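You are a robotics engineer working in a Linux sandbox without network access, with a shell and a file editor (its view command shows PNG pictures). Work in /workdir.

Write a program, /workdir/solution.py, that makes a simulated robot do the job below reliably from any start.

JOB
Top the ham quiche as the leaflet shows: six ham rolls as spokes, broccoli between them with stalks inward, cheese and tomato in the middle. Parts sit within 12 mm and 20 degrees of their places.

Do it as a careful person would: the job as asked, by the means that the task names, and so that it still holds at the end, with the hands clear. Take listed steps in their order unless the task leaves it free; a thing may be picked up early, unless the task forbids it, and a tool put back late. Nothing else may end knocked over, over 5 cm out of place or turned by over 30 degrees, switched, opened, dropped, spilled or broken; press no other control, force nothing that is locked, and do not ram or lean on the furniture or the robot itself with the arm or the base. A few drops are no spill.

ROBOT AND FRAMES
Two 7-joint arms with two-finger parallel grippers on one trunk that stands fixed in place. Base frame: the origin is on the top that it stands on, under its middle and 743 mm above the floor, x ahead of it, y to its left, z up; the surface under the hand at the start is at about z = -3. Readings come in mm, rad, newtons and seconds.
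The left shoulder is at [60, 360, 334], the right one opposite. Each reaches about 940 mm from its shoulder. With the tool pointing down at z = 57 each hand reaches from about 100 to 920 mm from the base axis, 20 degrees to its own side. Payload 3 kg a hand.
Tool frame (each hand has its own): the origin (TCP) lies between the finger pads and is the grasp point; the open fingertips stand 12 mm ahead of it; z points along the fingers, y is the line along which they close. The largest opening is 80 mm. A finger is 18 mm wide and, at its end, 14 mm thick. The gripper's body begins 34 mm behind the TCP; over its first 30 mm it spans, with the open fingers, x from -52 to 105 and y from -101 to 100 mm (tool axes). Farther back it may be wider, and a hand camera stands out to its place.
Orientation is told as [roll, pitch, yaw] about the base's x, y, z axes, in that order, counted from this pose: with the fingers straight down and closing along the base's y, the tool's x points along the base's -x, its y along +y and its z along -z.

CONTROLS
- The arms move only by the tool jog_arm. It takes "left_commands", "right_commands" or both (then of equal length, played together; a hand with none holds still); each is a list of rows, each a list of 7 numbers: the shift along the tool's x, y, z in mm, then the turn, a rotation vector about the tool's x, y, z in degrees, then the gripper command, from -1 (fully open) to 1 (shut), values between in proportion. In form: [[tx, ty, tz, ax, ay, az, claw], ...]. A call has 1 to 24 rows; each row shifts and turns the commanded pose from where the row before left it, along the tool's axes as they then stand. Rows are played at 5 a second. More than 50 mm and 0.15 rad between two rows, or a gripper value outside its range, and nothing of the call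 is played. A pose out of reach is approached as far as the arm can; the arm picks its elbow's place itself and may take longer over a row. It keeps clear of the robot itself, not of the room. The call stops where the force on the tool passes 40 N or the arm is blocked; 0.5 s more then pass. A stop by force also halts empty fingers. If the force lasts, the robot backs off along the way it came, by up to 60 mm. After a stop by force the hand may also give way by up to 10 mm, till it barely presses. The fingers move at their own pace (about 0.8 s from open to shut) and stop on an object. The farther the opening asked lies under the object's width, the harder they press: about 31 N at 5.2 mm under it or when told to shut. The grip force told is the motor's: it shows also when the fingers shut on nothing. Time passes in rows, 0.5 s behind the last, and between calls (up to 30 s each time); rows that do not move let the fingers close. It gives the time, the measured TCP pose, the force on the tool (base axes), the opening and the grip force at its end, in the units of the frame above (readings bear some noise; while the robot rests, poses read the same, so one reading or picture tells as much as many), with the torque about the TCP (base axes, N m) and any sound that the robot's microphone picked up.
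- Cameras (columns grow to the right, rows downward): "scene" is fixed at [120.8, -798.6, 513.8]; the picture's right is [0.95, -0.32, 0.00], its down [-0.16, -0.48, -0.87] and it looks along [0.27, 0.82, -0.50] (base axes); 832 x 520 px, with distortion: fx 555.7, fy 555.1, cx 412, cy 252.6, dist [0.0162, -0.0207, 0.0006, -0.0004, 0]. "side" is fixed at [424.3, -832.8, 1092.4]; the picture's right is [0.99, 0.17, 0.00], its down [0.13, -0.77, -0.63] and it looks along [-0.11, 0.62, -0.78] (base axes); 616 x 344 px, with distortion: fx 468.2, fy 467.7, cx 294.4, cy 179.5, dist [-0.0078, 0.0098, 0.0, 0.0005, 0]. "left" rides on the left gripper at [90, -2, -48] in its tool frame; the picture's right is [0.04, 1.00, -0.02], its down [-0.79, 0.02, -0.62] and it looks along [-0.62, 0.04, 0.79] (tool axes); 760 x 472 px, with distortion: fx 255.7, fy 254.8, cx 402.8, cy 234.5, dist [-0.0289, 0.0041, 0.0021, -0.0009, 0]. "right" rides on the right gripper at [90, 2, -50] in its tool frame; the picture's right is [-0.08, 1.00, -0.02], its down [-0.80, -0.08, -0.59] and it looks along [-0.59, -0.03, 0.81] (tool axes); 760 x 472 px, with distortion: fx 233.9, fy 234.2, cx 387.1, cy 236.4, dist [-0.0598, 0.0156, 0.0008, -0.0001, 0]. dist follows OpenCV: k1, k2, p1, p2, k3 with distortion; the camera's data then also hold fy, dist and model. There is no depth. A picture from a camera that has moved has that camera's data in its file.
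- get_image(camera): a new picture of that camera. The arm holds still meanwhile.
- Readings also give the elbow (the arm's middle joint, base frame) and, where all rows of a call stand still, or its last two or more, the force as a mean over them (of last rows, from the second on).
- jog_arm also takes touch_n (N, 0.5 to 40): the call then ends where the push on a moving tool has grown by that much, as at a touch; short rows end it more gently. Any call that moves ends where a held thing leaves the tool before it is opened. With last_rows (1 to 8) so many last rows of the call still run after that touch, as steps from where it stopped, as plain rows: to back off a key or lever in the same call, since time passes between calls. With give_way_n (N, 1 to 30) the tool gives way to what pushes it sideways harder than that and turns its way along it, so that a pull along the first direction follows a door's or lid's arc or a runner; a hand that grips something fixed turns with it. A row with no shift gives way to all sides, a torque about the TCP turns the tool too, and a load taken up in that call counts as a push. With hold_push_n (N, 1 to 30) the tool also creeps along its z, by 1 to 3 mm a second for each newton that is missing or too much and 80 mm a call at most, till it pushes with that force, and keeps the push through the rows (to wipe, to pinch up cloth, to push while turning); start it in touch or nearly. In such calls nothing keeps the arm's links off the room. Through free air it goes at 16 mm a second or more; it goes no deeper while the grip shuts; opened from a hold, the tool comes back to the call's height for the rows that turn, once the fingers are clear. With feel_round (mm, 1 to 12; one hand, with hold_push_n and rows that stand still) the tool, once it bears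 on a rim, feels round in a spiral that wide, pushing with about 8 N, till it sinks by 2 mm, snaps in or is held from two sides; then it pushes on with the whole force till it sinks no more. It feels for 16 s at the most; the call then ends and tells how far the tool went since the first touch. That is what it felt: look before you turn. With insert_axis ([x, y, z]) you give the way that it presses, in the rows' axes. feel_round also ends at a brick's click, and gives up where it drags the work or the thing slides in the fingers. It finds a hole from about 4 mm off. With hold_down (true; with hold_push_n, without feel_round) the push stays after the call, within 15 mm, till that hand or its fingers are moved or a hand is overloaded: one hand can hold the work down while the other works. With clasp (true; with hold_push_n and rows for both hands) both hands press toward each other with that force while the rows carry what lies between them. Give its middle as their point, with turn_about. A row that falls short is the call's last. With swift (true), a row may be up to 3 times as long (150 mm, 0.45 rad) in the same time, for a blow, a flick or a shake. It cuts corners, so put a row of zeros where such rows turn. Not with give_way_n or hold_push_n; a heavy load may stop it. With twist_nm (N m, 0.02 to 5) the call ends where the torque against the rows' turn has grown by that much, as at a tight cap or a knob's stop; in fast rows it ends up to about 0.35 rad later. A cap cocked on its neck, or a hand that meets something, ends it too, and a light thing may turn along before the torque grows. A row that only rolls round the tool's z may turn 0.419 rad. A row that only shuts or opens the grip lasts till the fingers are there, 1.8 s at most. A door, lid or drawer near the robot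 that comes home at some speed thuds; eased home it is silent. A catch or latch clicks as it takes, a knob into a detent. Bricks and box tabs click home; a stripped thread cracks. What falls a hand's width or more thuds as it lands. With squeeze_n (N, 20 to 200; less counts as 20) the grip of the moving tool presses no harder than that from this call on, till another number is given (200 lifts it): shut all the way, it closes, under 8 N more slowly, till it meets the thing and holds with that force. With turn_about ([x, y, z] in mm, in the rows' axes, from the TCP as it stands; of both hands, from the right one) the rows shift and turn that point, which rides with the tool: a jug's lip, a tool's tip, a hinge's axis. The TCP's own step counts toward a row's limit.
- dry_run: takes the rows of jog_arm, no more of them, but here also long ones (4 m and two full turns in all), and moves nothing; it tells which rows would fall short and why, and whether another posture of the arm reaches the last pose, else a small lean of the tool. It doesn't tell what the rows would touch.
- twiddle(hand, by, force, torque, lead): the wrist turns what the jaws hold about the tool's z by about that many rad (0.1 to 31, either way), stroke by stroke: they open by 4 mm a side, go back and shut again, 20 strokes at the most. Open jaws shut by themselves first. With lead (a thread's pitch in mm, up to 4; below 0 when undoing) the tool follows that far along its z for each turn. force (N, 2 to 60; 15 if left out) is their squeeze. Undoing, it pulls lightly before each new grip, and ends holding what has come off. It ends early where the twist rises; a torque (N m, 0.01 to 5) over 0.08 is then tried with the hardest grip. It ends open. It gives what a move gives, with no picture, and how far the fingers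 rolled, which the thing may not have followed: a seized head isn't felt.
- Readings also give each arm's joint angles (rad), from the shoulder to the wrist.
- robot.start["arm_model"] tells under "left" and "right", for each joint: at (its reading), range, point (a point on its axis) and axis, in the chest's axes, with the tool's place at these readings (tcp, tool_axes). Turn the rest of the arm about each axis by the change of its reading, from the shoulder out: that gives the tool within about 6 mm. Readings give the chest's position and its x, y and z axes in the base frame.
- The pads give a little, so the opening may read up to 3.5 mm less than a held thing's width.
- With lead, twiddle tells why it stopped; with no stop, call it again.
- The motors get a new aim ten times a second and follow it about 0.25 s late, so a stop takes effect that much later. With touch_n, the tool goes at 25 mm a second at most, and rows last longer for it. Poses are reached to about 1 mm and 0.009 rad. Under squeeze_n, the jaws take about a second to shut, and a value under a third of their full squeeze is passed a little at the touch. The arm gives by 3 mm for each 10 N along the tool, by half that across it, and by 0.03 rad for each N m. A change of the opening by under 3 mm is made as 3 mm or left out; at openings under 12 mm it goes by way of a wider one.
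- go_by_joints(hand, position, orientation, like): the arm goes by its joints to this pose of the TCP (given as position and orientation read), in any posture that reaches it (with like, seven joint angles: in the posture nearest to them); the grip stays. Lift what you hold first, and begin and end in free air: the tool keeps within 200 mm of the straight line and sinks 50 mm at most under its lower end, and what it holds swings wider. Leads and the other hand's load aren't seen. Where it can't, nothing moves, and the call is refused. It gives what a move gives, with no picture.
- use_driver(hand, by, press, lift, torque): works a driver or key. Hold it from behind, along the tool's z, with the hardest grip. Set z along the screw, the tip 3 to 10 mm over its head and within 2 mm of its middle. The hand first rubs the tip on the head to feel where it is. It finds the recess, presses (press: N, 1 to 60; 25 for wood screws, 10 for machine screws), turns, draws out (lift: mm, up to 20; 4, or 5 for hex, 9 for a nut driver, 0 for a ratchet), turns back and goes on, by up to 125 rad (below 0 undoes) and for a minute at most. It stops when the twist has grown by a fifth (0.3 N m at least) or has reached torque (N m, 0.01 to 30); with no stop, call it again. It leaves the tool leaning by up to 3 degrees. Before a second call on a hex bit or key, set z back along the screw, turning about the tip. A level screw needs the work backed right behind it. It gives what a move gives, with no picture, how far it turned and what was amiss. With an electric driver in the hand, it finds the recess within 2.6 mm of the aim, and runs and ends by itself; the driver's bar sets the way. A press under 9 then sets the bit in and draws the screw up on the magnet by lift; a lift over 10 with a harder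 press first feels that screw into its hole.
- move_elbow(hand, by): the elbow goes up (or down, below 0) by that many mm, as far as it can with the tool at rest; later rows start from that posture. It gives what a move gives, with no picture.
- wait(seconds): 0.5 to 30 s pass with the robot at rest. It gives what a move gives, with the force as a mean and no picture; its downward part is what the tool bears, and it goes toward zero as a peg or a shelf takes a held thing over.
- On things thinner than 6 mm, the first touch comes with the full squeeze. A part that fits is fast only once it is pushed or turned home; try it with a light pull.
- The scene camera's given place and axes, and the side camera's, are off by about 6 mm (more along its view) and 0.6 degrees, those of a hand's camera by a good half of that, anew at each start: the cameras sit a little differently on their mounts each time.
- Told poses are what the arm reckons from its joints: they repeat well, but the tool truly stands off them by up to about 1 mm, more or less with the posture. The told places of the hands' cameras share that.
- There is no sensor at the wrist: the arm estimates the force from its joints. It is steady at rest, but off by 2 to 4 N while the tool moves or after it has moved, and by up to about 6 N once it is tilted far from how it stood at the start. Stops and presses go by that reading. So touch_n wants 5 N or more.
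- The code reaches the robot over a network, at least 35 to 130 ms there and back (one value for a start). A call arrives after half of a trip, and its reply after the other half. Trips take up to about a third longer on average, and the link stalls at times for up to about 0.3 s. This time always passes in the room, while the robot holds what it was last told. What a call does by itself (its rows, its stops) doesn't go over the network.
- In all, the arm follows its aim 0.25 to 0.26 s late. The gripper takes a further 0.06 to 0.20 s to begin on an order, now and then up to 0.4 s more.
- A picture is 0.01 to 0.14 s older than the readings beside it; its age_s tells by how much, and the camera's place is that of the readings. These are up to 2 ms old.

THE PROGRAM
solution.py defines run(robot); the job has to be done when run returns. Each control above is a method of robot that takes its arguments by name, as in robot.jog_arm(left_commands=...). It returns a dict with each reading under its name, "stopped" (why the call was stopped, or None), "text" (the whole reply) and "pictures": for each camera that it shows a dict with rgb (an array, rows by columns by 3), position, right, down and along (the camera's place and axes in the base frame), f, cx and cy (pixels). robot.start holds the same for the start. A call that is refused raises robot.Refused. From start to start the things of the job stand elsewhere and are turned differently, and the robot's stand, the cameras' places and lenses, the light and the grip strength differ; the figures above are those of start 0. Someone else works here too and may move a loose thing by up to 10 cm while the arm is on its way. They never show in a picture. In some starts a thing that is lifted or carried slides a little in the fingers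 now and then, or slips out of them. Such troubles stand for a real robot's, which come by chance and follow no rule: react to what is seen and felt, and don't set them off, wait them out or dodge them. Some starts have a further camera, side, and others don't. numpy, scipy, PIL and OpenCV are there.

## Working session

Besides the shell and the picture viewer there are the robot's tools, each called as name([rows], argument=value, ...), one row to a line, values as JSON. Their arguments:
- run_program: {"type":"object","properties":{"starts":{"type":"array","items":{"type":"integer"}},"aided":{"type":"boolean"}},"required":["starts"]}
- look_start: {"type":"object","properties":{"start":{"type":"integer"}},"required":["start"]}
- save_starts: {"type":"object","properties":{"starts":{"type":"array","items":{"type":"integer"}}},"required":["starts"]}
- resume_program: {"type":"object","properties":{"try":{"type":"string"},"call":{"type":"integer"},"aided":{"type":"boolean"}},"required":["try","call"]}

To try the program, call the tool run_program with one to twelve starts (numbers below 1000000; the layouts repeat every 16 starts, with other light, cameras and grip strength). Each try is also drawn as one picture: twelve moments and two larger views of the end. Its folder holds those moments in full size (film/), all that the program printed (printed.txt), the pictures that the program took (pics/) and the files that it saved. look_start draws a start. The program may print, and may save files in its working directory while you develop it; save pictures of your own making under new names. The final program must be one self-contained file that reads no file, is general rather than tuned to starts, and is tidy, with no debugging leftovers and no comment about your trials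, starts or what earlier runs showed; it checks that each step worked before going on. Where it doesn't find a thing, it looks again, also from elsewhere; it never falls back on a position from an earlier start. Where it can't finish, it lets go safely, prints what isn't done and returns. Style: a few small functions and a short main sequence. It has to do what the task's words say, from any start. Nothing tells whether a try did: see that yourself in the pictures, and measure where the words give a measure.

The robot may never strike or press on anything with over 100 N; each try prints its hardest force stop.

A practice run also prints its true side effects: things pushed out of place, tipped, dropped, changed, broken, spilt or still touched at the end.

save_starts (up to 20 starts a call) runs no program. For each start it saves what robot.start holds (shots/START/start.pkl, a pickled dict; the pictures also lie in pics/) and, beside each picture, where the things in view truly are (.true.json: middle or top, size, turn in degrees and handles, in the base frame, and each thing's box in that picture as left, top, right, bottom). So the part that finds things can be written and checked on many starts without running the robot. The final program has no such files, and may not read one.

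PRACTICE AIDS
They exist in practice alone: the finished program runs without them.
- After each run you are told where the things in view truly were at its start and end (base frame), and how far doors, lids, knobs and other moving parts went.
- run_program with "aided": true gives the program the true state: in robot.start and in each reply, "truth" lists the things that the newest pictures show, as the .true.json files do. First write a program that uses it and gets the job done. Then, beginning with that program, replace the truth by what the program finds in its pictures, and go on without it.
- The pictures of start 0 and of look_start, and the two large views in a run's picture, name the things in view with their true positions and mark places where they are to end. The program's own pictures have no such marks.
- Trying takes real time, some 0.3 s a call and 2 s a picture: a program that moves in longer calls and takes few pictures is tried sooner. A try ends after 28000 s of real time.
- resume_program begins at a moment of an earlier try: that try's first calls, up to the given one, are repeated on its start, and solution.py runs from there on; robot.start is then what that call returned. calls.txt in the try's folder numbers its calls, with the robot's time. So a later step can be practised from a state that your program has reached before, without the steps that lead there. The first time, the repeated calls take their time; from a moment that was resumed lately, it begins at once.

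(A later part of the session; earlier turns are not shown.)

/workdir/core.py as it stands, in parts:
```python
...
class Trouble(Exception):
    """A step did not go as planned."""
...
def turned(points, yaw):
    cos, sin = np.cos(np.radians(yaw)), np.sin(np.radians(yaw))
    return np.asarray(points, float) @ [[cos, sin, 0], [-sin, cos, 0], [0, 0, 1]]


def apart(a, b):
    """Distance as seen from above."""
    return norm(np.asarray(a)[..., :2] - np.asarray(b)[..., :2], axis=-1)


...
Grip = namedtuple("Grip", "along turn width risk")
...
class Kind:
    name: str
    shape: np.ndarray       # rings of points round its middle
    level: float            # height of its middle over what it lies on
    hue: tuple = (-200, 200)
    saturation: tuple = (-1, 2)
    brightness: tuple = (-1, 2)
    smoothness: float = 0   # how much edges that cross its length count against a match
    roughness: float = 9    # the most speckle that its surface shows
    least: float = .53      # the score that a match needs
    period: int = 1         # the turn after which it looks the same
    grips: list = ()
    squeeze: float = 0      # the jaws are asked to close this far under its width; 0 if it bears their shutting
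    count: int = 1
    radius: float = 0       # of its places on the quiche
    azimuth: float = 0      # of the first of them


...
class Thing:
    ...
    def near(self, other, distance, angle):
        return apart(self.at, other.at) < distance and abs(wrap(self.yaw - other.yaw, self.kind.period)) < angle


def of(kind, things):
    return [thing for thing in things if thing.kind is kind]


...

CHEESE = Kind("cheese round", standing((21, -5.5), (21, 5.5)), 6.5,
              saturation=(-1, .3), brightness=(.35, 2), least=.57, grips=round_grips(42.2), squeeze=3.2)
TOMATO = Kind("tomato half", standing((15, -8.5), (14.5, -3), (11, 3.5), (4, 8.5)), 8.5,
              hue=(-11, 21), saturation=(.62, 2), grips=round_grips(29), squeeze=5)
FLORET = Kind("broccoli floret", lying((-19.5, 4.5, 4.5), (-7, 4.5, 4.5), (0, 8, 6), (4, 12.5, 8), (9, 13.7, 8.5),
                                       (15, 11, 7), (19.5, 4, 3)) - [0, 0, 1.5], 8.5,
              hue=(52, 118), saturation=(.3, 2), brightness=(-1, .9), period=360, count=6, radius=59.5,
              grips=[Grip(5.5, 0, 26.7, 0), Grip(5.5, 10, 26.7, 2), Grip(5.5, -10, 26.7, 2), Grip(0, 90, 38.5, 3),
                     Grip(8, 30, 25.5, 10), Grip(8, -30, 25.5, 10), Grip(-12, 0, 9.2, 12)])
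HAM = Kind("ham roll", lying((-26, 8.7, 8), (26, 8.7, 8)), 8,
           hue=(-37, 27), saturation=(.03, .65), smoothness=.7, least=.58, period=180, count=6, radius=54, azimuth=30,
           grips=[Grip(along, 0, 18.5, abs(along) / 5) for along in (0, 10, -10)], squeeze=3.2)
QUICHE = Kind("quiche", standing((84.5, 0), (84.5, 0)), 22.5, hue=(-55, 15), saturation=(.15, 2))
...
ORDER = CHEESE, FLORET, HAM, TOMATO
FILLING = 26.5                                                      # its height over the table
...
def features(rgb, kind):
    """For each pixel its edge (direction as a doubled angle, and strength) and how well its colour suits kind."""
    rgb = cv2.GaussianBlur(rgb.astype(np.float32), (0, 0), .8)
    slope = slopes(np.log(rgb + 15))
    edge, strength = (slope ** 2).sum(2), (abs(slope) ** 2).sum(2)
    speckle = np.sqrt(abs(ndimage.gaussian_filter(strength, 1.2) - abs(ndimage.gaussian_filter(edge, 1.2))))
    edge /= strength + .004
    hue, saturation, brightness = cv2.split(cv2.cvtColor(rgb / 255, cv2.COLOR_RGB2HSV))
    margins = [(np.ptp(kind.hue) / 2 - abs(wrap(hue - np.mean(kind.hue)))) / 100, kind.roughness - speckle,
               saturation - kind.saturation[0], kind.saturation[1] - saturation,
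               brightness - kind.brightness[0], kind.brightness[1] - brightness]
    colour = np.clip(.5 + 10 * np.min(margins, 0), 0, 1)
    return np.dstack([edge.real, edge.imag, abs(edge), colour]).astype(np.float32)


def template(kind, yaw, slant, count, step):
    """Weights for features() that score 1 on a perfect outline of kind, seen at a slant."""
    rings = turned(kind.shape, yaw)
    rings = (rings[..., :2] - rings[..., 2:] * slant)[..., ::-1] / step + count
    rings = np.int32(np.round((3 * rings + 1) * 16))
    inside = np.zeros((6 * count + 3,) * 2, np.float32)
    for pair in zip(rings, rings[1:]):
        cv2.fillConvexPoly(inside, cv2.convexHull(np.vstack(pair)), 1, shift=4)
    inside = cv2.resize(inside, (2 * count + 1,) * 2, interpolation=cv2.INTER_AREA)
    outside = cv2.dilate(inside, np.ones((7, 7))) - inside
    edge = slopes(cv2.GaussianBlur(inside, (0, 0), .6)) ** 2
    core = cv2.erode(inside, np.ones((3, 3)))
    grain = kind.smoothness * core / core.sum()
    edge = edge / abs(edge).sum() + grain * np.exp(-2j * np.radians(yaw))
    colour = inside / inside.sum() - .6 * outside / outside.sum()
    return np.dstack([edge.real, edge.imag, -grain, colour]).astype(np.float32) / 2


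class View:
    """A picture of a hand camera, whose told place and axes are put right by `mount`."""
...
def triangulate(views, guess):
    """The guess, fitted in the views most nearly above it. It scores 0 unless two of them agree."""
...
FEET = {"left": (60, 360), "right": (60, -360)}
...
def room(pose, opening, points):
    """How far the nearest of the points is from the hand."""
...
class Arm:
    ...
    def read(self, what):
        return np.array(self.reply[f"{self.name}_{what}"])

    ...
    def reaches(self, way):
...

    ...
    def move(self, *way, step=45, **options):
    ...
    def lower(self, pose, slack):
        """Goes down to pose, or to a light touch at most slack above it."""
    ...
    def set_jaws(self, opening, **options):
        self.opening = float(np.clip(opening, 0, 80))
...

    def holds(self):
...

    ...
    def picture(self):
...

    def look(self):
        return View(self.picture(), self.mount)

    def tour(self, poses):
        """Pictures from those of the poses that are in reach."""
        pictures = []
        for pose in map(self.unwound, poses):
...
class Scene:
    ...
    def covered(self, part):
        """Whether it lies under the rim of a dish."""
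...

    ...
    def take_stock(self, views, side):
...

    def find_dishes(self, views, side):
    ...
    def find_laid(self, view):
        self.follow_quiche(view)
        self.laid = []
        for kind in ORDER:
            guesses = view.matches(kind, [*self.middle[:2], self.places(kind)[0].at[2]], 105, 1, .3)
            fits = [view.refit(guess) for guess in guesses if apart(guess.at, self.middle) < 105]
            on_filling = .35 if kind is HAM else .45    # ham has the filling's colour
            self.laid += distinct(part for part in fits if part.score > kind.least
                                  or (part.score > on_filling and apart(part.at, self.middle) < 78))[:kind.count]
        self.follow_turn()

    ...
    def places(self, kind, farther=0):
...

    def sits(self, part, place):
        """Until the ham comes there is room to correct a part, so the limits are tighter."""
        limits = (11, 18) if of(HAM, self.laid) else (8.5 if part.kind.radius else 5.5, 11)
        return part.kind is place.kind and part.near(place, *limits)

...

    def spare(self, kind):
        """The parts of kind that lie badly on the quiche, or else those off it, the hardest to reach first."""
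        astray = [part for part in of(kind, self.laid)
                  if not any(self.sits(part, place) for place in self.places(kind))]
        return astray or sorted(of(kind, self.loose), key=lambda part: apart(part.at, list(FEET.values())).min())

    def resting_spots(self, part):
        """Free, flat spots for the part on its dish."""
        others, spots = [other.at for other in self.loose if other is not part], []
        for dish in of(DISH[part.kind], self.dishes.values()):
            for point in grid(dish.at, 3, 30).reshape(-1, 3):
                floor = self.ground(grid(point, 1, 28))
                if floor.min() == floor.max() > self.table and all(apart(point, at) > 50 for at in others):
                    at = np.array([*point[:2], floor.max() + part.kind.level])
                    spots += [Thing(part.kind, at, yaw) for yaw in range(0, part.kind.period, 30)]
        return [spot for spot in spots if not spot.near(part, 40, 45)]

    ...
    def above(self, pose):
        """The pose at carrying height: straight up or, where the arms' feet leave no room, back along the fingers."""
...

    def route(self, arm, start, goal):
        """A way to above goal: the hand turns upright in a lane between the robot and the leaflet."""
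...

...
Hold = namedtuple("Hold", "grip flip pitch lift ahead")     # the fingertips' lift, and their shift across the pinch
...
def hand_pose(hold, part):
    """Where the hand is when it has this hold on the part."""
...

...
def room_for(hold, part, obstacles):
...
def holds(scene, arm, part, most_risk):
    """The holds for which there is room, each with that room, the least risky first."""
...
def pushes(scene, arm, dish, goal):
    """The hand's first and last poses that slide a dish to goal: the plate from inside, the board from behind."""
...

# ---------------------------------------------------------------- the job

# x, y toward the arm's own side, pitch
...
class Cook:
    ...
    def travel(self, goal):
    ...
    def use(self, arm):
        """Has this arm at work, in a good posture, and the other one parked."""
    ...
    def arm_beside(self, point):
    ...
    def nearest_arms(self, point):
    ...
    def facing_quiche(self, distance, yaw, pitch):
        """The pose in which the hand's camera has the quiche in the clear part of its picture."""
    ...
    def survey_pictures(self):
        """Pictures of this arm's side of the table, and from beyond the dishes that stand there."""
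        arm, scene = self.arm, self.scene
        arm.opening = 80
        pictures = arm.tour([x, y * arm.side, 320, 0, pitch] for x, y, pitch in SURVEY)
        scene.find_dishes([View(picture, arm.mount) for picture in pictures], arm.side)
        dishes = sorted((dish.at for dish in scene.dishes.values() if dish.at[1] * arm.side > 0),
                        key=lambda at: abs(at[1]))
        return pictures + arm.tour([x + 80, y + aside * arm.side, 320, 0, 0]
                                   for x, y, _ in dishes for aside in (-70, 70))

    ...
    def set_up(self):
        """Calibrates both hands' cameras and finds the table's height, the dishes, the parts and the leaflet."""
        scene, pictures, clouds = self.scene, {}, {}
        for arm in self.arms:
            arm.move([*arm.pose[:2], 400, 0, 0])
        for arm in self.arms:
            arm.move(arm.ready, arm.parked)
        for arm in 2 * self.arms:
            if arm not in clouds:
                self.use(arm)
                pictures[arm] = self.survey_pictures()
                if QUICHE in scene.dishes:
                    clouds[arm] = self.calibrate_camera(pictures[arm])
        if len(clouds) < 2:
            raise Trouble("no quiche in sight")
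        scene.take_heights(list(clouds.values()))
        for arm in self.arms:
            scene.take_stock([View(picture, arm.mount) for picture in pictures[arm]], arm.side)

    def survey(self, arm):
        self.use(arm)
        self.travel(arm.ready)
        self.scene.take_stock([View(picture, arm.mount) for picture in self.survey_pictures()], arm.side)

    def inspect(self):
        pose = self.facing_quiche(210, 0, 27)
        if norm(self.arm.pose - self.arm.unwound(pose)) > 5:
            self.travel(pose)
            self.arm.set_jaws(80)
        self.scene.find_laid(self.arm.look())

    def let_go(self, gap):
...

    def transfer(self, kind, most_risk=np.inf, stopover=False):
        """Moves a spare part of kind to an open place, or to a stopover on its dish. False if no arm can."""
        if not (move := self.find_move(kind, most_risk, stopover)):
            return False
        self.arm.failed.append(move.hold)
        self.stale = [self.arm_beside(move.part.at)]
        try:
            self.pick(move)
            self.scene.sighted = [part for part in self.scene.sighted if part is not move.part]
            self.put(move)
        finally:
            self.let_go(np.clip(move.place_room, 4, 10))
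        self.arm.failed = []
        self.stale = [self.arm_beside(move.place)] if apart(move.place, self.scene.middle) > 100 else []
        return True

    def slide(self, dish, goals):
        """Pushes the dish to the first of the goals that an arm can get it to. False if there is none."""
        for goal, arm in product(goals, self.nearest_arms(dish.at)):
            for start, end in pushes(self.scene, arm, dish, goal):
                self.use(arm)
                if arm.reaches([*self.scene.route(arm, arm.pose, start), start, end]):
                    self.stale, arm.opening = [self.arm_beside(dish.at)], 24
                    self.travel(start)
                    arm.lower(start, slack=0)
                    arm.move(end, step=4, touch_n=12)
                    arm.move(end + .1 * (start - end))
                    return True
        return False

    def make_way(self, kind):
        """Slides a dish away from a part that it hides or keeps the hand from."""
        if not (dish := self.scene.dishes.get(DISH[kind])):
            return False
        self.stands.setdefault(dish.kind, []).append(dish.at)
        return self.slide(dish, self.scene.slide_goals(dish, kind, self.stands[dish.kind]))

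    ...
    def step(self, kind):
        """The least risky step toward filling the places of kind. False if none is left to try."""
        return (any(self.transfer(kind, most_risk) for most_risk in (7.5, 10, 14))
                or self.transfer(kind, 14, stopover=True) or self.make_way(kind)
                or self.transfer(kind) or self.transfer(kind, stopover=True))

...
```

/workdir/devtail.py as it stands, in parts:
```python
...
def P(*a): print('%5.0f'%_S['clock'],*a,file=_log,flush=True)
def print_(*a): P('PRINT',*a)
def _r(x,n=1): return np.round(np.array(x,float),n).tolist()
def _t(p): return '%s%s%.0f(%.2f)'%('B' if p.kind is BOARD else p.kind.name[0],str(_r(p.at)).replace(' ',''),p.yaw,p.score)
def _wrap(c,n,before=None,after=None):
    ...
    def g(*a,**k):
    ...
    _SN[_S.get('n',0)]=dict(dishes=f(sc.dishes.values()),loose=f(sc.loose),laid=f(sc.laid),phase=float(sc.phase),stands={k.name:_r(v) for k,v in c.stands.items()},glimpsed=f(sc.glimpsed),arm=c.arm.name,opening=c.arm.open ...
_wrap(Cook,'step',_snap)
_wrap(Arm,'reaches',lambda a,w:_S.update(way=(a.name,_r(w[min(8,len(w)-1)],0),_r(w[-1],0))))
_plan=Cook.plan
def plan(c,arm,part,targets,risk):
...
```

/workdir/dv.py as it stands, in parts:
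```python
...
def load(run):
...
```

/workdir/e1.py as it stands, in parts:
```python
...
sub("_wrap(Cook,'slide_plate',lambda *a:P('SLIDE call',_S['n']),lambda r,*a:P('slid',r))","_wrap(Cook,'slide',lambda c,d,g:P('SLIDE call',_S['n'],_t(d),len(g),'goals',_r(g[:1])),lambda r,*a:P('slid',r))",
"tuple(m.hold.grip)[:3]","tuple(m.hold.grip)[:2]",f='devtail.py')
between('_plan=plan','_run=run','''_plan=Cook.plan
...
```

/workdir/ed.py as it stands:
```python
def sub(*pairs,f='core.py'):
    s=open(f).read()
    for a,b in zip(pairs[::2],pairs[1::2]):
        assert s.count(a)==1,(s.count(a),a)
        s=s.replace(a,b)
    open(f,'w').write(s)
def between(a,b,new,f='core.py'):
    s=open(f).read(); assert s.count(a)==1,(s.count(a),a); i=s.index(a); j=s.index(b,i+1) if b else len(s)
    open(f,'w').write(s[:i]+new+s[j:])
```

```bash
cd /workdir && cat > /tmp/e.py <<'EOF'
import sys; sys.path.insert(0,'/workdir')
from ed import *
sub('''           hue=(-37, 27), saturation=(.03, .65), smoothness=.7, least=.58, period=180, count=6, radius=54, azimuth=30,
''','''           hue=(-50, 24), saturation=(.03, .65), speckle=.075, grain=.7, least=.58,
           period=180, count=6, radius=54, azimuth=30,
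''',
'''    smoothness: float = 0   # how much edges that cross its length count against a match
    roughness: float = 9    # the most speckle that its surface shows
''','''    speckle: float = 9      # the most that its surface shows
    grain: float = 0        # how much edges that cross its length count against a match
''','kind.roughness - speckle','kind.speckle - speckle','kind.smoothness * core','kind.grain * core',
'on_filling = .35 if','on_filling = .33 if')
EOF
python3 /tmp/e.py
for f in runs/0{21,24,37,39,40,41}*/log.txt; do grep -B3 -e "left the tool" -e "slipped" $f | grep -e MOVE -e grip -e TROUBLE | sed -E "s/MOVE call [0-9]+//; s/\(.*->/->/; s/room.*//" | cut -c1-90 | tr '\n' ' ' | sed "s|^.|${f:5:12} |"; grep -q -e "left the tool" -e slipped $f && echo; done; echo; grep -h -A3 'MOVE.*(-12, 0)' runs/0{21,24,37,39,40,41}*/log.txt /dev/null | grep -c grip;  grep -A3 'MOVE.*(-12, 0)' runs/0{21,24,37,39,40,41}*/log.txt | grep ' grip' | cut -c6-70; grep -l "floret broken" runs/*/*.txt | head
```

```text
021_start1/l  792  left h[275.7,-245.1,10.7]119-> [368.0, 23.0, 47.0, 630.0, 10.0]    804   grip 15.3 17.6 8.0   805 TROUBLE in jog stopped in row 6 (left hand): the held thing left the tool   1164  right h[204.5,-159.4,10.7]-0-> [317.0, 57.0, 49.0, 210.0, 30.0]   1175   grip 15.3 17.6 8.2  1176 TROUBLE in jog stopped in row 4 (right hand): the held thing left the tool  
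021_start12/  439  right b[159.7,242.1,7.7]108-> [356.0, -186.0, 59.0, 330.0, -15.0]    453   grip 22.3 23.9 3.6   460 TROUBLE in jog stopped in row 24 (right hand): the held thing left the tool    525  right b[302.9,-99.2,34.2]69-> [360.0, -188.0, 60.0, 330.0, 30.0]    537 TROUBLE in jog stopped in row 1 (right hand): the held thing left the tool  
021_start3/l 1233  right h[451.2,-428.0,7.9]109-> [308.0, -84.0, 48.0, 510.0, 0.0]   1246   grip 15.3 17.8 9.5  1251 TROUBLE in jog stopped in row 14 (right hand): the held thing left the tool  
024_start10/  862  left t[210.0,-394.6,4.9]0-> [321.0, -98.0, 57.0, 240.0, -15.0]    884 TROUBLE in jog stopped in row 1 (left hand): the held thing left the tool  
024_start4/l  277  left b[330.3,245.6,6.8]136-> [389.0, -22.0, 38.0, 180.0, 10.0]    290   grip 0.0 25.1 18.0   294 TROUBLE in jog stopped in row 7 (left hand): the held thing left the tool  
039_start5/l 1809  left b[324.7,495.9,7.3]301-> [360.0, 403.0, 15.0, 330.0, 0.0]   1822   grip 0.0 24.3 16.9  1826 TROUBLE in jog stopped in row 9 (left hand): the held thing left the tool  
041_start219  622  left b[281.4,515.7,9.9]211-> [330.0, 386.0, 20.0, 390.0, 48.0]    636   grip 0.0 35.3 16.7   642 TROUBLE in jog stopped in row 15 (left hand): the held thing left the tool  

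7
037_start10/log.txt-  442   grip 0.0 6.8 22.6
037_start10/log.txt-  602   grip 0.0 7.3 18.8
037_start10/log.txt-  642   grip 0.0 6.8 25.6
040_start5/log.txt-  741   grip 0.0 7.6 18.1
041_start213/log.txt-  846   grip 0.0 7.4 31.4
041_start216/log.txt-  331   grip 0.0 6.7 20.6
041_start218/log.txt-  481   grip 0.0 7.2 21.4
```

```bash
cd /workdir && printf 'def run(robot):\n    pass\n' > solution.py; sed -n '195,216p' runs/041_start216/calls.txt | cut -c1-150; cat runs/041_start216/dry.txt | wc -l
```

```text
195 314.7 s jog_arm
196 316.1 s jog_arm
197 316.1 s get_image
198 319.8 s dry_run
199 319.8 s dry_run
200 324.8 s jog_arm
201 324.9 s get_image
202 326.2 s jog_arm
203 330.2 s jog_arm
204 331.4 s jog_arm
205 333.4 s jog_arm
206 337.9 s jog_arm
207 338.0 s get_image
208 339.2 s jog_arm
209 343.2 s jog_arm
210 344.2 s jog_arm
211 345.9 s jog_arm
212 351.3 s jog_arm
213 353.7 s jog_arm
214 355.1 s jog_arm
215 355.1 s get_image
216 359.3 s jog_arm
4
```

resume_program(try="041_start216", call=197)

```text
start 216: the program ran to its end; ended at 316 s after 0 calls; force stops 0; side effects: none; picture: runs/042_start216/film.png
truly, at the start (base frame, mm): ham quiche middle [339.0, -103.0, 22.0], turned -82.0 degrees; broccoli floret middle [280.0, 240.0, 11.0], turned -65.0 degrees; broccoli floret middle [164.0, 246.0, 7.0], turned 66.0 degrees; broccoli floret middle [313.0, 62.0, 7.0], turned 135.0 degrees; broccoli floret middle [320.0, 270.0, 11.0], turned -44.0 degrees; broccoli floret middle [273.0, 195.0, 11.0], turned -153.0 degrees; broccoli floret middle [336.0, 125.0, 11.0], turned -100.0 degrees; ham roll middle [315.0, -306.0, 17.0], turned -145.0 degrees; ham roll middle [321.0, -388.0, 17.0], turned 90.0 degrees; ham roll middle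 [371.0, -415.0, 17.0], turned -153.0 degrees; ham roll middle [394.0, -275.0, 17.0], turned -105.0 degrees; ham roll middle [422.0, -334.0, 17.0], turned 11.0 degrees; ham roll middle [446.0, -388.0, 17.0], turned -31.0 degrees; goat cheese round middle [338.0, -515.0, 12.0], turned -57.0 degrees; cherry tomato half middle [240.0, -369.0, 7.0], turned -59.0 degrees; ham board middle [395.0, -385.0, 4.0], turned -66.0 degrees
truly, at the end (base frame, mm): ham quiche middle [340.0, -104.0, 22.0], turned -82.0 degrees; broccoli floret middle [308.0, -159.0, 33.0], turned -121.0 degrees; broccoli floret middle [164.0, 246.0, 7.0], turned 66.0 degrees; broccoli floret middle [313.0, 62.0, 7.0], turned 135.0 degrees; broccoli floret middle [370.0, -157.0, 33.0], turned -64.0 degrees; broccoli floret middle [404.0, -104.0, 33.0], turned 2.0 degrees; broccoli floret middle [336.0, 126.0, 11.0], turned -100.0 degrees; ham roll middle [315.0, -306.0, 17.0], turned -145.0 degrees; ham roll middle [321.0, -388.0, 17.0], turned 90.0 degrees; ham roll middle [371.0, -415.0, 17.0], turned -153.0 degrees; ham roll middle [394.0, -275.0, 17.0], turned -105.0 degrees; ham roll middle [422.0, -334.0, 17.0], turned 11.0 degrees; ham roll middle [446.0, -388.0, 17.0], turned -31.0 degrees; goat cheese round middle [341.0, -104.0, 31.0], turned 5.0 degrees; cherry tomato half middle [240.0, -369.0, 7.0], turned -59.0 degrees; quiche leaflet middle [607.0, -67.0, 131.0], turned -80.0 degrees
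```

resume_program(try="041_start216", call=204)

```text
start 216: the program ran to its end; ended at 331 s after 0 calls; force stops 0; side effects: floret broken; floret is still touched; picture: runs/043_start216/film.png
truly, at the start (base frame, mm): ham quiche middle [339.0, -103.0, 22.0], turned -82.0 degrees; broccoli floret middle [280.0, 240.0, 11.0], turned -65.0 degrees; broccoli floret middle [164.0, 246.0, 7.0], turned 66.0 degrees; broccoli floret middle [313.0, 62.0, 7.0], turned 135.0 degrees; broccoli floret middle [320.0, 270.0, 11.0], turned -44.0 degrees; broccoli floret middle [273.0, 195.0, 11.0], turned -153.0 degrees; broccoli floret middle [336.0, 125.0, 11.0], turned -100.0 degrees; ham roll middle [315.0, -306.0, 17.0], turned -145.0 degrees; ham roll middle [321.0, -388.0, 17.0], turned 90.0 degrees; ham roll middle [371.0, -415.0, 17.0], turned -153.0 degrees; ham roll middle [394.0, -275.0, 17.0], turned -105.0 degrees; ham roll middle [422.0, -334.0, 17.0], turned 11.0 degrees; ham roll middle [446.0, -388.0, 17.0], turned -31.0 degrees; goat cheese round middle [338.0, -515.0, 12.0], turned -57.0 degrees; cherry tomato half middle [240.0, -369.0, 7.0], turned -59.0 degrees; ham board middle [395.0, -385.0, 4.0], turned -66.0 degrees
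truly, at the end (base frame, mm): ham quiche middle [340.0, -104.0, 22.0], turned -82.0 degrees; broccoli floret middle [308.0, -159.0, 33.0], turned -121.0 degrees; broccoli floret middle [164.0, 246.0, 7.0], turned 66.0 degrees; broccoli floret middle [313.0, 62.0, 7.0], turned 135.0 degrees; broccoli floret middle [370.0, -157.0, 33.0], turned -64.0 degrees; broccoli floret middle [404.0, -104.0, 33.0], turned 2.0 degrees; broccoli floret middle [335.0, 126.0, 11.0], turned -99.0 degrees; ham roll middle [315.0, -306.0, 17.0], turned -145.0 degrees; ham roll middle [321.0, -388.0, 17.0], turned 90.0 degrees; ham roll middle [371.0, -415.0, 17.0], turned -153.0 degrees; ham roll middle [394.0, -275.0, 17.0], turned -105.0 degrees; ham roll middle [422.0, -334.0, 17.0], turned 11.0 degrees; ham roll middle [446.0, -388.0, 17.0], turned -31.0 degrees; goat cheese round middle [341.0, -104.0, 31.0], turned 5.0 degrees; cherry tomato half middle [240.0, -369.0, 7.0], turned -59.0 degrees; floret plate middle [303.0, 196.0, 11.0], turned -81.0 degrees
```

```bash
cd /workdir; ls runs | tr '\n' ' ' | sed 's/_start/:/g'; echo; for r in runs/02[2356789]* runs/03[012]*; do echo "== $r $(ls $r | tr '\n' ' ')"; head -c 900 $r/printed.txt; done | cut -c1-200 | head -90; grep -A2 'MOVE.* b\[' runs/021_start11/log.txt | grep -e grip -e MOVE | sed -E 's/MOVE call.*\) \((.*)\) \(.*/\1/' | paste - - | head -20
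```

```text
002:0 004:0 005:11 006:11 006:27 007:11 008:11 008:43 009:11 009:43 009:59 009:75 010:11 010:43 010:59 011:11 012:11 013:11 014:0 014:1 014:2 014:3 014:4 014:5 014:6 014:7 015:15 016:100 016:101 016:87 016:88 016:89 016:90 016:91 016:92 016:93 016:94 016:95 016:96 017:3 018:3 019:1 019:11 019:2 019:3 020:2 021:1 021:11 021:12 021:2 021:3 021:9 022:11 023:25 023:9 024:0 024:10 024:13 024:14 024:15 024:27 024:4 024:5 024:6 024:7 024:8 025:10 026:10 027:10 028:10 029:10 030:10 031:5 032:5 033:5 034:10 034:26 034:42 034:58 034:74 035:5 036:5 037:10 037:13 037:4 037:5 037:7 037:8 038:5 039:11 039:4 039:5 039:8 040:4 040:5 041:208 041:209 041:210 041:211 041:212 041:213 041:214 041:215 041:216 041:217 041:218 041:219 042:216 043:216 
== runs/022_start11 calls.txt film film.png printed.txt solution.py 
21.4 14.6
== runs/023_start25 calls.txt film film.png pics printed.txt solution.py 
(5, 0, 0) 23.5:25.4/11 23.5:25.4/12 25.7:26.2/7 0.0:25.1/18 0.0:25.1/18
(-12, 0, 0) 6.0:7.0/20 6.0:6.6/23 8.2:9.0/0 0.0:6.1/20 0.0:5.8/20
(0, 90, 0) 35.3:36.5/10 35.3:36.6/7 37.5:37.8/2 0.0:35.4/18 0.0:35.5/16
(8.5, 30, 0) 21.3:19.0/29 21.3:21.1/1 23.5:24.2/0 0.0:19.2/18 0.0:19.0/18
Traceback (most recent call last):
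  File "solution.py", line 868, in run
    pose=hand_pose(Hold(g,180,0,2.5),p); a.opening=g.width+10; a.move(pose+[0,0,50,0,0]); a.lower(pose,3); o=[]
                                                                                          ~~~~~~~^^^^^^^^
  File "solution.py", line 379, in lower
    self.move(pose + lag, step=2, touch_n=5)
(5, 0, 0) 23.5:25.6/11 23.5:25.6/12 25.7:26.2/7 0.0:25.3/17 0.0:25.3/17
(-12, 0, 0) 6.0:7.9/10 6.0:7.6/24 8.2:7.6/21 0.0:7.6/21 0.0:7.3/26
(0, 90, 0) 35.3:36.5/8 35.3:36.2/9 37.5:37.4/0 0.0:34.6/18 0.0:34.6/18
(8.5, 30, 0) 21.3:23.2/12 21.3:23.2/10 23.5:24.2/4 0.0:22.4/17 0.0:22.2/18
Traceback (most recent call last):
  File "solution.py", line 868, in run
    pose=hand_pose(Hold(g,180,0,2.5),p); a.opening=g.width+10; a.move(pose+[0,0,50,0,0]); a.lower(pose,3); o=[]
                                                                                          ~~~~~~~^^^^^^^^
  File "solution.py", line 379, in lower
    self.move(pose + lag, step=2, touch_n=5)
31.0:31.3/0.1 30.0:30.3/0.0 29.0:28.7/0.0 28.0:27.7/0.0
[{'name': 'cherry tomato half', 'centre': [210.0, -395.0, 5.0], 'size': [30.0, 29.0, 17.0], 'yaw': -79.0, 'tilt': 0, 'foot_top_z': [-3.0, 13.0]}]
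24.8:25.3/3.3 24.8:25.3/2.5
[{'name': 'cherry tomato half', 'centre': [210.0, -395.0, 5.0], 'size': [30.0, 29.0, 17.0], 'yaw': -79.0, 'tilt': 0, 'foot_top_z': [-3.0, 13.0]}]
== runs/026_start10 calls.txt film film.png printed.txt solution.py 
27.0:27.4/5.6 26.0:26.9/5.5! 
z12.5 F-0.7 30.0:29.8/0.0 29.0:28.9/0.4 28.0:28.2/1.6 
z11.3 F-0.4 30.0:30.3/0.1 29.0:29.2/0.1 28.0:27.9/0.1 27.0:26.9/0.0 26.0:26.2/1.1 
z10.8 F0.2 30.0:29.9/0.1 29.0:29.1/0.2 28.0:28.1/0.0 27.0:27.0/0.1 26.0:26.2/0.8
== runs/027_start10 calls.txt film film.png printed.txt solution.py 
clock: 882.1
left_position: [210.9, -394.0, 13.5]
left_orientation: [0.004, -0.262, -2.618]
left_wrist_force: [1.4, 0.0, -0.4]
left_mean force: [1.37, 0.04, -0.48]
left_torque: [-0.27, 0.12, 0.14]
left_grip_width: 38.2
left_grip_force: 0.0
left_joint angles: [0.97, 1.218, 0.557, 1.15, -0.358, 0.822, -1.201]
left_elbow: [205.1, 71.1, 377.0]
right_position: [226.1, -649.9, 400.6]
right_orientation: [0.002, 0.006, -1.049]
right_wrist_force: [-0.1, -0.3, -1.1]
right_mean force: [-0.13, -0.26, -1.1]
right_torque: [0.16, 0.14, 0.12]
right_grip_width: 80.1
right_grip_force: 0.0
right_joint angles: [-0.061, -1.014, -0.709, 2.501, -0.581, 1.536, 0.588]
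right_elbow: [-177.8, -399.0, 553.8]
left joints allow a turn about the tool's z of: [1.396, 0.0]
chest position: [0.1, -0.1, 334.0]
chest axes: [[1.0, 0.0, 0.0], [0.0, 1.0, 0.0], [0.0, 0.0, 1.0]]
== runs/028_start10 calls.txt film film.png pics printed.txt solution.py 
93
38.2>27:21.8/20.2! px78; == runs/029_start10 calls.txt film film.png pics printed.txt solution.py 
93
38.2>24:25.7/10.2 px90; == runs/030_start10 calls.txt film film.png printed.txt solution.py 
== runs/031_start5 pics 
== runs/032_start5 calls.txt film film.png map.txt pics printed.txt solution.py 
Traceback (most recent call last):
  File "solution.py", line 890, in run
    cook.use(arm); cook.travel(arm.home)
                   ~~~~~~~~~~~^^^^^^^^^^
  File "solution.py", line 681, in travel
    self.arm.move(*self.scene.route(self.arm, self.arm.pose, goal))
                   ~~~~~~~~~~~~~~~~^^^^^^^^^^^^^^^^^^^^^^^^^^^^^^^
  File "solution.py", line 585, in route
    lane[:, 0] = np.maximum(round_foot, np.clip(self.middle[0], 275, 350))
                                                ^^^^^^^^^^^
  File "solution.py", line 429, in middle
    return self.dishes[QUICHE].at
           ~~~~~~~~~~~^^^^^^^^
KeyError: Kind(name='quiche', shape=array([[[ 8.45000000e+01,  0.00
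  184 -12, 0, 0	  197   grip 5.999999999999999 8.0 8.0
  233 11, 0, 0	  243   grip 23.5 25.6 10.3
  264 5, 0, 0	  276   grip 23.5 25.6 10.6
  311 8.5, -48, 5	  399 8.5, -48, 5
  450 -12, 0, 0	  460   grip 5.999999999999999 7.7 7.1
  482 -12, 0, 0	  495   grip 5.999999999999999 8.0 7.3
  525 0, 90, 0	  537   grip 35.3 37.1 6.0
  609 5, 0, 0	  621   grip 23.5 25.9 7.2head: cannot open 'runs/031_start5/printed.txt' for reading: No such file or directory
```

```bash
cd /workdir && cat > solution.py <<'EOF'
def run(robot):
    def jaws(o,n):
        r=robot.jog_arm(left_commands=[[0,0,0,0,0,0,1-o/40]],squeeze_n=n); return '%.1f/%.0f'%(r['left_grip_width'],r['left_grip_force'])
    for n in 200,20:
        o=[]
        for i in range(12):
            o.append(jaws(4.8,n)); jaws(14+i%4*3,n)
        print(n,*o)
EOF
for s in 213 218; do grep 'MOVE.*(-12, 0)' runs/041_start$s/log.txt | cut -c1-150; grep 'loose 1' runs/041_start$s/log.txt | head -1 | cut -c1-100;  done
```

```text
  835 MOVE call 555 left b[388.0,479.7,7.7]105(0.73) (-12, 0) (180.0, 20.0, 2.5, 0.0) room 4.1 -> [247.0, 191.0, 40.0, 300.0, 20.0] room 13.6
  128 loose 1 q[271.7,146.4,17.7]0(0.71) p[325.2,435.9,19.2]0(0.68) b[376.2,399.8,7.7]89(0.80) b[264
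  362 MOVE call 216 left b[300.8,246.2,9.2]108(0.65) (-12, 0) (180.0, 20.0, 2.5, 0.0) room 4.8 -> [296.0, -55.0, 42.0, 300.0, 20.0] room 12.9
  465 MOVE call 274 left b[218.0,110.9,9.2]290(0.71) (-12, 0) (0.0, 10.0, 2.5, -3.0) room 4.9 -> [273.0, -99.0, 41.0, 180.0, 10.0] room 15.6
  132 loose 1 p[258.0,180.2,20.7]0(0.67) b[201.4,172.7,9.2]340(0.75) b[315.2,136.2,9.2]125(0.74) b[2
```

resume_program(try="041_start216", call=203)

```text
start 216: the program ran to its end; ended at 391 s after 48 calls; force stops 0; side effects: floret broken; picture: runs/044_start216/film.png
truly, at the start (base frame, mm): ham quiche middle [339.0, -103.0, 22.0], turned -82.0 degrees; broccoli floret middle [280.0, 240.0, 11.0], turned -65.0 degrees; broccoli floret middle [164.0, 246.0, 7.0], turned 66.0 degrees; broccoli floret middle [313.0, 62.0, 7.0], turned 135.0 degrees; broccoli floret middle [320.0, 270.0, 11.0], turned -44.0 degrees; broccoli floret middle [273.0, 195.0, 11.0], turned -153.0 degrees; broccoli floret middle [336.0, 125.0, 11.0], turned -100.0 degrees; ham roll middle [315.0, -306.0, 17.0], turned -145.0 degrees; ham roll middle [321.0, -388.0, 17.0], turned 90.0 degrees; ham roll middle [371.0, -415.0, 17.0], turned -153.0 degrees; ham roll middle [394.0, -275.0, 17.0], turned -105.0 degrees; ham roll middle [422.0, -334.0, 17.0], turned 11.0 degrees; ham roll middle [446.0, -388.0, 17.0], turned -31.0 degrees; goat cheese round middle [338.0, -515.0, 12.0], turned -57.0 degrees; cherry tomato half middle [240.0, -369.0, 7.0], turned -59.0 degrees; ham board middle [395.0, -385.0, 4.0], turned -66.0 degrees
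truly, at the end (base frame, mm): ham quiche middle [340.0, -104.0, 22.0], turned -82.0 degrees; broccoli floret middle [308.0, -159.0, 33.0], turned -121.0 degrees; broccoli floret middle [164.0, 246.0, 7.0], turned 66.0 degrees; broccoli floret middle [313.0, 62.0, 7.0], turned 135.0 degrees; broccoli floret middle [370.0, -157.0, 33.0], turned -64.0 degrees; broccoli floret middle [404.0, -104.0, 33.0], turned 2.0 degrees; broccoli floret middle [336.0, 126.0, 11.0], turned -99.0 degrees; ham roll middle [315.0, -306.0, 17.0], turned -145.0 degrees; ham roll middle [321.0, -388.0, 17.0], turned 90.0 degrees; ham roll middle [371.0, -415.0, 17.0], turned -153.0 degrees; ham roll middle [394.0, -275.0, 17.0], turned -105.0 degrees; ham roll middle [422.0, -334.0, 17.0], turned 11.0 degrees; ham roll middle [446.0, -388.0, 17.0], turned -31.0 degrees; goat cheese round middle [341.0, -104.0, 31.0], turned 5.0 degrees; cherry tomato half middle [240.0, -369.0, 7.0], turned -59.0 degrees; floret plate middle [303.0, 196.0, 11.0], turned -81.0 degrees
200 7.0/26 6.4/26 6.1/29 6.7/11 5.8/8 5.8/4 6.1/9 6.1/7 6.1/7 6.1/7 6.1/7 6.1/7
20 7.2/0 6.1/7 5.2/30 6.1/7 6.1/5 6.1/7 4.9/31 5.8/5 5.8/1 4.3/34 4.9/35 4.3/34
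```

```bash
cd /workdir; cat > /tmp/e.py <<'EOF'
import sys; sys.path.insert(0,'/workdir')
from ed import *
sub('''CHEESE = Kind("cheese round"''','''STALK = Grip(-12, 0, 9.2, 30)
CHEESE = Kind("cheese round"''','Grip(8, -30, 25.5, 10), Grip(-12, 0, 9.2, 12)])','Grip(8, -30, 25.5, 10), STALK])',
'''part.kind is place.kind and part.near(place, *limits)''','''part.kind is place.kind and part.near(place, *limits) and part.at[2] < place.at[2] + 8''')
between('''    def spare(self, kind):''','''    def resting_spots''','''    def astray(self):
        return [part for part in self.laid if not any(self.sits(part, place) for place in self.places(part.kind))]

    def take_levels(self, views):
        """A part that went astray may lie on the crust or on another part."""
        for part in self.astray():
            fit = triangulate(views, replace(part, at=np.r_[part.at[:2], self.table + FILLING + part.kind.level + 10]))
            if fit.score and abs(fit.at[2] - part.at[2]) > 4:
                part.at = fit.at

    def spare(self, kind):
        """The parts of kind that lie badly on the quiche, or else those off it, the hardest to reach first."""
        return (of(kind, self.astray())
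                or sorted(of(kind, self.loose), key=lambda part: apart(part.at, list(FEET.values())).min()))

''')
sub('''# ---------------------------------------------------------------- the job
''','''def nudges(scene, arm, part):
    """The hand's first and last poses that draw a hemmed-in floret aside, with the fingers astride its stalk."""
    def crown_room(shift):
        moved = replace(part, at=part.at + shift)
        return min(room_for(Hold(part.kind.grips[0], 0, 0, 2.5, 0), moved, obstacles), 12)

    obstacles = scene.obstacles(part.at, part)
    astride = [hand_pose(hold, part) for hold, _ in holds(scene, arm, part, np.inf) if hold.grip is STALK]
    shifts = sorted(turned(np.outer([20, -20, 30, -30, 40, -40], [0, 1, 0]), part.yaw), key=crown_room, reverse=True)
    for shift, start in product(shifts, astride[:8]):
        way = np.linspace(start, start + np.r_[shift, 0, 0], 5)
        if crown_room(shift) > max(crown_room(0), 2) + 4 and all(room(pose, 9, obstacles) > 1 for pose in way):
            yield start, way[-1]


# ---------------------------------------------------------------- the job
''',
'''        self.scene.find_laid(self.arm.look())
''','''        view = self.arm.look()
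        self.scene.find_laid(view)
        if self.scene.astray():
            self.scene.take_levels([view] + self.arm.views(self.arm.tour([self.facing_quiche(210, 0, 0)])))
''',
'''    def look(self):
        return View(self.picture(), self.mount)
''','''    def look(self):
        return View(self.picture(), self.mount)

    def views(self, pictures):
        return [View(picture, self.mount) for picture in pictures]
''',
'scene.find_dishes([View(picture, arm.mount) for picture in pictures], arm.side)','scene.find_dishes(arm.views(pictures), arm.side)',
'scene.take_stock([View(picture, arm.mount) for picture in pictures[arm]], arm.side)','scene.take_stock(arm.views(pictures[arm]), arm.side)',
'take_stock([View(picture, arm.mount) for picture in self.survey_pictures()], arm.side)','take_stock(arm.views(self.survey_pictures()), arm.side)')
between('''    def slide(self, dish, goals):''','''    def make_way''','''    def stroke(self, arm, thing, start, end, opening):
        """Pushes the thing along with the fingertips. False if the arm cannot get there."""
        self.use(arm)
        if not arm.reaches([*self.scene.route(arm, arm.pose, start), start, end]):
            return False
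        self.stale, arm.opening = [self.arm_beside(thing.at)], opening
        self.travel(start)
        arm.lower(start, slack=1.5)
        arm.move(end, step=4, touch_n=12)
        arm.move(end + .1 * (start - end))
        return True

    def slide(self, dish, goals):
        """Pushes the dish to the first of the goals that an arm can get it to. False if there is none."""
        return any(self.stroke(arm, dish, *ends, opening=24) for goal, arm in product(goals, self.nearest_arms(dish.at))
                   for ends in pushes(self.scene, arm, dish, goal))

    def nudge(self, kind):
        parts = [part for part in self.scene.spare(kind) if STALK in kind.grips and not self.scene.covered(part)]
        return any(self.stroke(arm, part, *ends, opening=15) for part in parts for arm in self.nearest_arms(part.at)
                   for ends in nudges(self.scene, arm, part))

''')
sub('''                or self.transfer(kind, 14, stopover=True) or self.make_way(kind)
                or self.transfer(kind) or self.transfer(kind, stopover=True))''',
'''                or self.transfer(kind, 14, stopover=True) or self.make_way(kind) or self.nudge(kind)
                or any(self.transfer(kind, *way) for way in product((STALK.risk, np.inf), (False, True))))''',
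'def transfer(self, kind, most_risk=np.inf, stopover=False)','def transfer(self, kind, most_risk, stopover=False)')
sub('''_wrap(Cook,'step',_snap)''','''_wrap(Cook,'step',_snap)
_wrap(Cook,'stroke',None,lambda r,c,a,t,s,e,**k:P('STROKE',r,a.name,_t(t),_r(s,0),_r(e[:2],0)))
_wrap(Scene,'take_levels',None,lambda r,sc,v:P('LEVELS',len(v),*[_t(p) for p in sc.astray()]))''',f='devtail.py')
EOF
python3 /tmp/e.py; awk 'length>120' core.py; cat off.py
```

```text
# offline planner check on step snapshots: python3 off.py run:call ...
import sys,pickle,time,numpy as np
from core import *
import core
K={k.name:k for k in ORDER+(QUICHE,PLATE,BOARD)}
f=lambda L:[Thing(K[n],np.array(a),y,q) for n,a,y,q in L]
class Rb:
    Refused=KeyError
    start={f'{n}_{k}':v for n in FEET for k,v in dict(position=[300,0,150],orientation=[0,0,0]).items()}
def reach(a,way):
    a.n+=1
    for p in way:
        if not a.may_reach(p): return False
        for ft in FEET.values():
            pts=p[:3]+np.array([[108,0,-34],[0,100,-40],[0,-100,-40]])@axes(p).T
            if (apart(pts,ft)<[84,100,100]).any(): return False
    return True
Arm.reaches=reach; Arm.n=0
Cook.use=lambda c,a:setattr(c,'arm',a)
Cook.pick=lambda c,m:print('  MOVE',c.arm.name,m.part.kind.name[0],m.part.at.round(),round(m.part.yaw),m.hold.grip[:2],m.hold[1:],'room %.1f bite %.1f'%(m.pick_room,bite(m.hold,m.part)),m.place.round().astype(int),end=' ')
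Cook.put=Cook.let_go=Cook.travel=lambda *a:None
Arm.lower=lambda a,p,**k:print('  SLIDE',a.name,p.round(),end=' '); Arm.move=lambda *a,**k:None
def make(run,n):
    R=pickle.load(open(f'runs/{run}/dev.pkl','rb')); s=R['snaps'][n]
    c=Cook(Rb()); sc=c.scene; sc.table=R['table']; sc.tall=R['tall']; sc.dishes={d.kind:d for d in f(s['dishes'])}; sc.sighted=f(s['loose']); sc.laid=f(s['laid']); sc.glimpsed=f(s.get('glimpsed',[])); c.stands={K[k]:list(np.array(v)) for k,v in s.get('stands',{}).items()}
    c.arm=[a for a in c.arms if a.name==s['arm']][0]
    return c
def go(c):
    kind=next(k for k in ORDER if c.scene.open_places(k)); t=time.time()
    print(c.step(kind),'dry',sum(a.n for a in c.arms),'%.0fs'%(time.time()-t))
if __name__=='__main__':
  for a in sys.argv[1:]:
    run,*ns=a.split(':')
    for n in map(int,ns) if ns else pickle.load(open(f'runs/{run}/dev.pkl','rb'))['snaps']:
        print(run,n,end=''); go(make(run,n))
```

```bash
cd /workdir && python3 - <<'EOF'
import pickle,glob,re
for r in sorted(glob.glob('runs/041*')+glob.glob('runs/040*')):
    S=pickle.load(open(r+'/dev.pkl','rb'))['snaps']; L=open(r+'/log.txt').read().split('\n'); o=[]
    for i,l in enumerate(L):
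        if 'risk inf True' in l and ' h[' not in l: n=int(L[i+1].split()[3]); o.append(max(k for k in S if k<=n))
    if o: print(r[5:]+':'+':'.join(map(str,o)),end=' ',file=open('/tmp/args','a'))
EOF
cat /tmp/args; echo; sed -i "s/Arm.move=lambda \*a,\*\*k:None/Arm.move=lambda a,p,**k:k and print('to',p[:2].round(),end=' ')/" off.py; python3 off.py $(cat /tmp/args) | cut -c1-200
```

```text
040_start4:361 040_start5:487 041_start209:219:270:287 041_start211:235 041_start212:340 041_start213:548 041_start216:179:197 041_start218:178:214:272 041_start219:368 
040_start4 361  MOVE right b [190. 360.   3.] 300 (5.5, 10) (180, -15, np.float64(2.5), -3) room 3.5 bite 3.5 [251 -19  42 370 -15] True dry 2 1s
040_start5 487  SLIDE left [390. 468.  17. 283.   0.] to [361. 461.] True dry 1 2s
041_start209 219  SLIDE left [357. 393.  12. 377.   0.] to [369. 355.] True dry 1 4s
041_start209 270  SLIDE left [346. 388.  13. 367.  10.] to [350. 348.] True dry 1 4s
041_start209 287  MOVE left b [427. 279.   5.] 45 (8, 30) (180, 20, np.float64(5.0), -3) room 3.2 bite 2.3 [441  89  54 210  20] True dry 2 4s
041_start211 235  MOVE left b [189. 167.   2.] 287 (5.5, 10) (0, 20, np.float64(2.5), 6) room 1.5 bite 2.1 [ 287 -116   44  190   20] True dry 2 2s
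041_start212 340  MOVE right b [190. 361.   3.] 300 (5.5, 10) (180, -15, np.float64(2.5), -6) room 5.2 bite 2.7 [246 -20  48 370 -15] True dry 2 1s
041_start213 548  SLIDE left [391. 468.  17. 285.   0.] to [352. 458.] True dry 1 2s
041_start216 179  SLIDE left [339. 141.  18. 260.   0.] to [300. 147.] True dry 1 6s
041_start216 197  SLIDE left [339. 141.  18. 260.   0.] to [300. 147.] True dry 1 3s
041_start218 178  SLIDE left [210. 228.  18. 251.  48.] to [239. 218.] True dry 1 7s
041_start218 214  SLIDE left [305. 235.  18. 288.  20.] to [267. 222.] True dry 1 5s
041_start218 272  SLIDE left [213. 125.  17. 290.  10.] to [251. 138.] True dry 1 3s
041_start219 368  MOVE left b [281. 516.  10.] 211 (0, 90) (0, 48, np.float64(2.5), 3) room 3.5 bite 4.2 [330 386  20 390  48] True dry 2 2s
```

```bash
cd /workdir && cat > droptail.py <<'EOF'
# dev only: lets parts go above the quiche to test the recovery
_put=Cook.put; _done=set(); DROPS={(FLORET,5),(HAM,1),(HAM,4),(TOMATO,0)}
def put(c,m):
    k=(m.part.kind,len(of(m.part.kind,c.scene.laid)))
    if k in DROPS and k not in _done and apart(m.place,c.scene.middle)<100:
        _done.add(k); rng=np.random.default_rng(int(_S['clock']*10)); a=c.arm
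        a.move(c.scene.above(a.pose),step=15)
        for _ in range(9):
            r,az=110*rng.random()**.5,rng.random()*360; g=m.place.copy(); g[:2]=(c.scene.middle+turned([r,0,0],az))[:2]
            if a.reaches(c.scene.route(a,a.pose,g)): break
        c.travel(g); P('DROP',k[0].name,'r %.0f az %.0f'%(r,az)); a.set_jaws(a.read('grip_width')+8); raise Trouble('test drop')
    return _put(c,m)
Cook.put=put
def _tr(r,sc,v):
    P('TRUTH',*[(t['name'][:4],t['centre'],t['yaw'],t['tilt']) for t in _S['truth'] or [] if apart(t['centre'],sc.middle)<170 and t['name'][:5] in('brocc','ham r','cherr','goat ') and (t['tilt']>12 or not any(apart(t['centre'],q.at)<9 for k in ORDER for q in sc.places(k)))])
_wrap(Scene,'find_laid',None,lambda r,sc,v:_S.get('nd')!=len(_done) and (_S.update(nd=len(_done)),_tr(r,sc,v)))
EOF
cat core.py devtail.py droptail.py > solution.py; sed -i 's/^def print_(/def print_(/' solution.py; cat >> solution.py <<'EOF'
import builtins as _b
def print(*a,**k):
    if 'file' in k or 'looking again' not in str(a[0]): _b.print(*a,**k)
EOF
cat >> droptail.py <<'EOF'
import builtins as _b
def print(*a,**k):
    if 'file' in k or 'looking again' not in str(a[0]): _b.print(*a,**k)
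EOF
```

```text
(no output)
```

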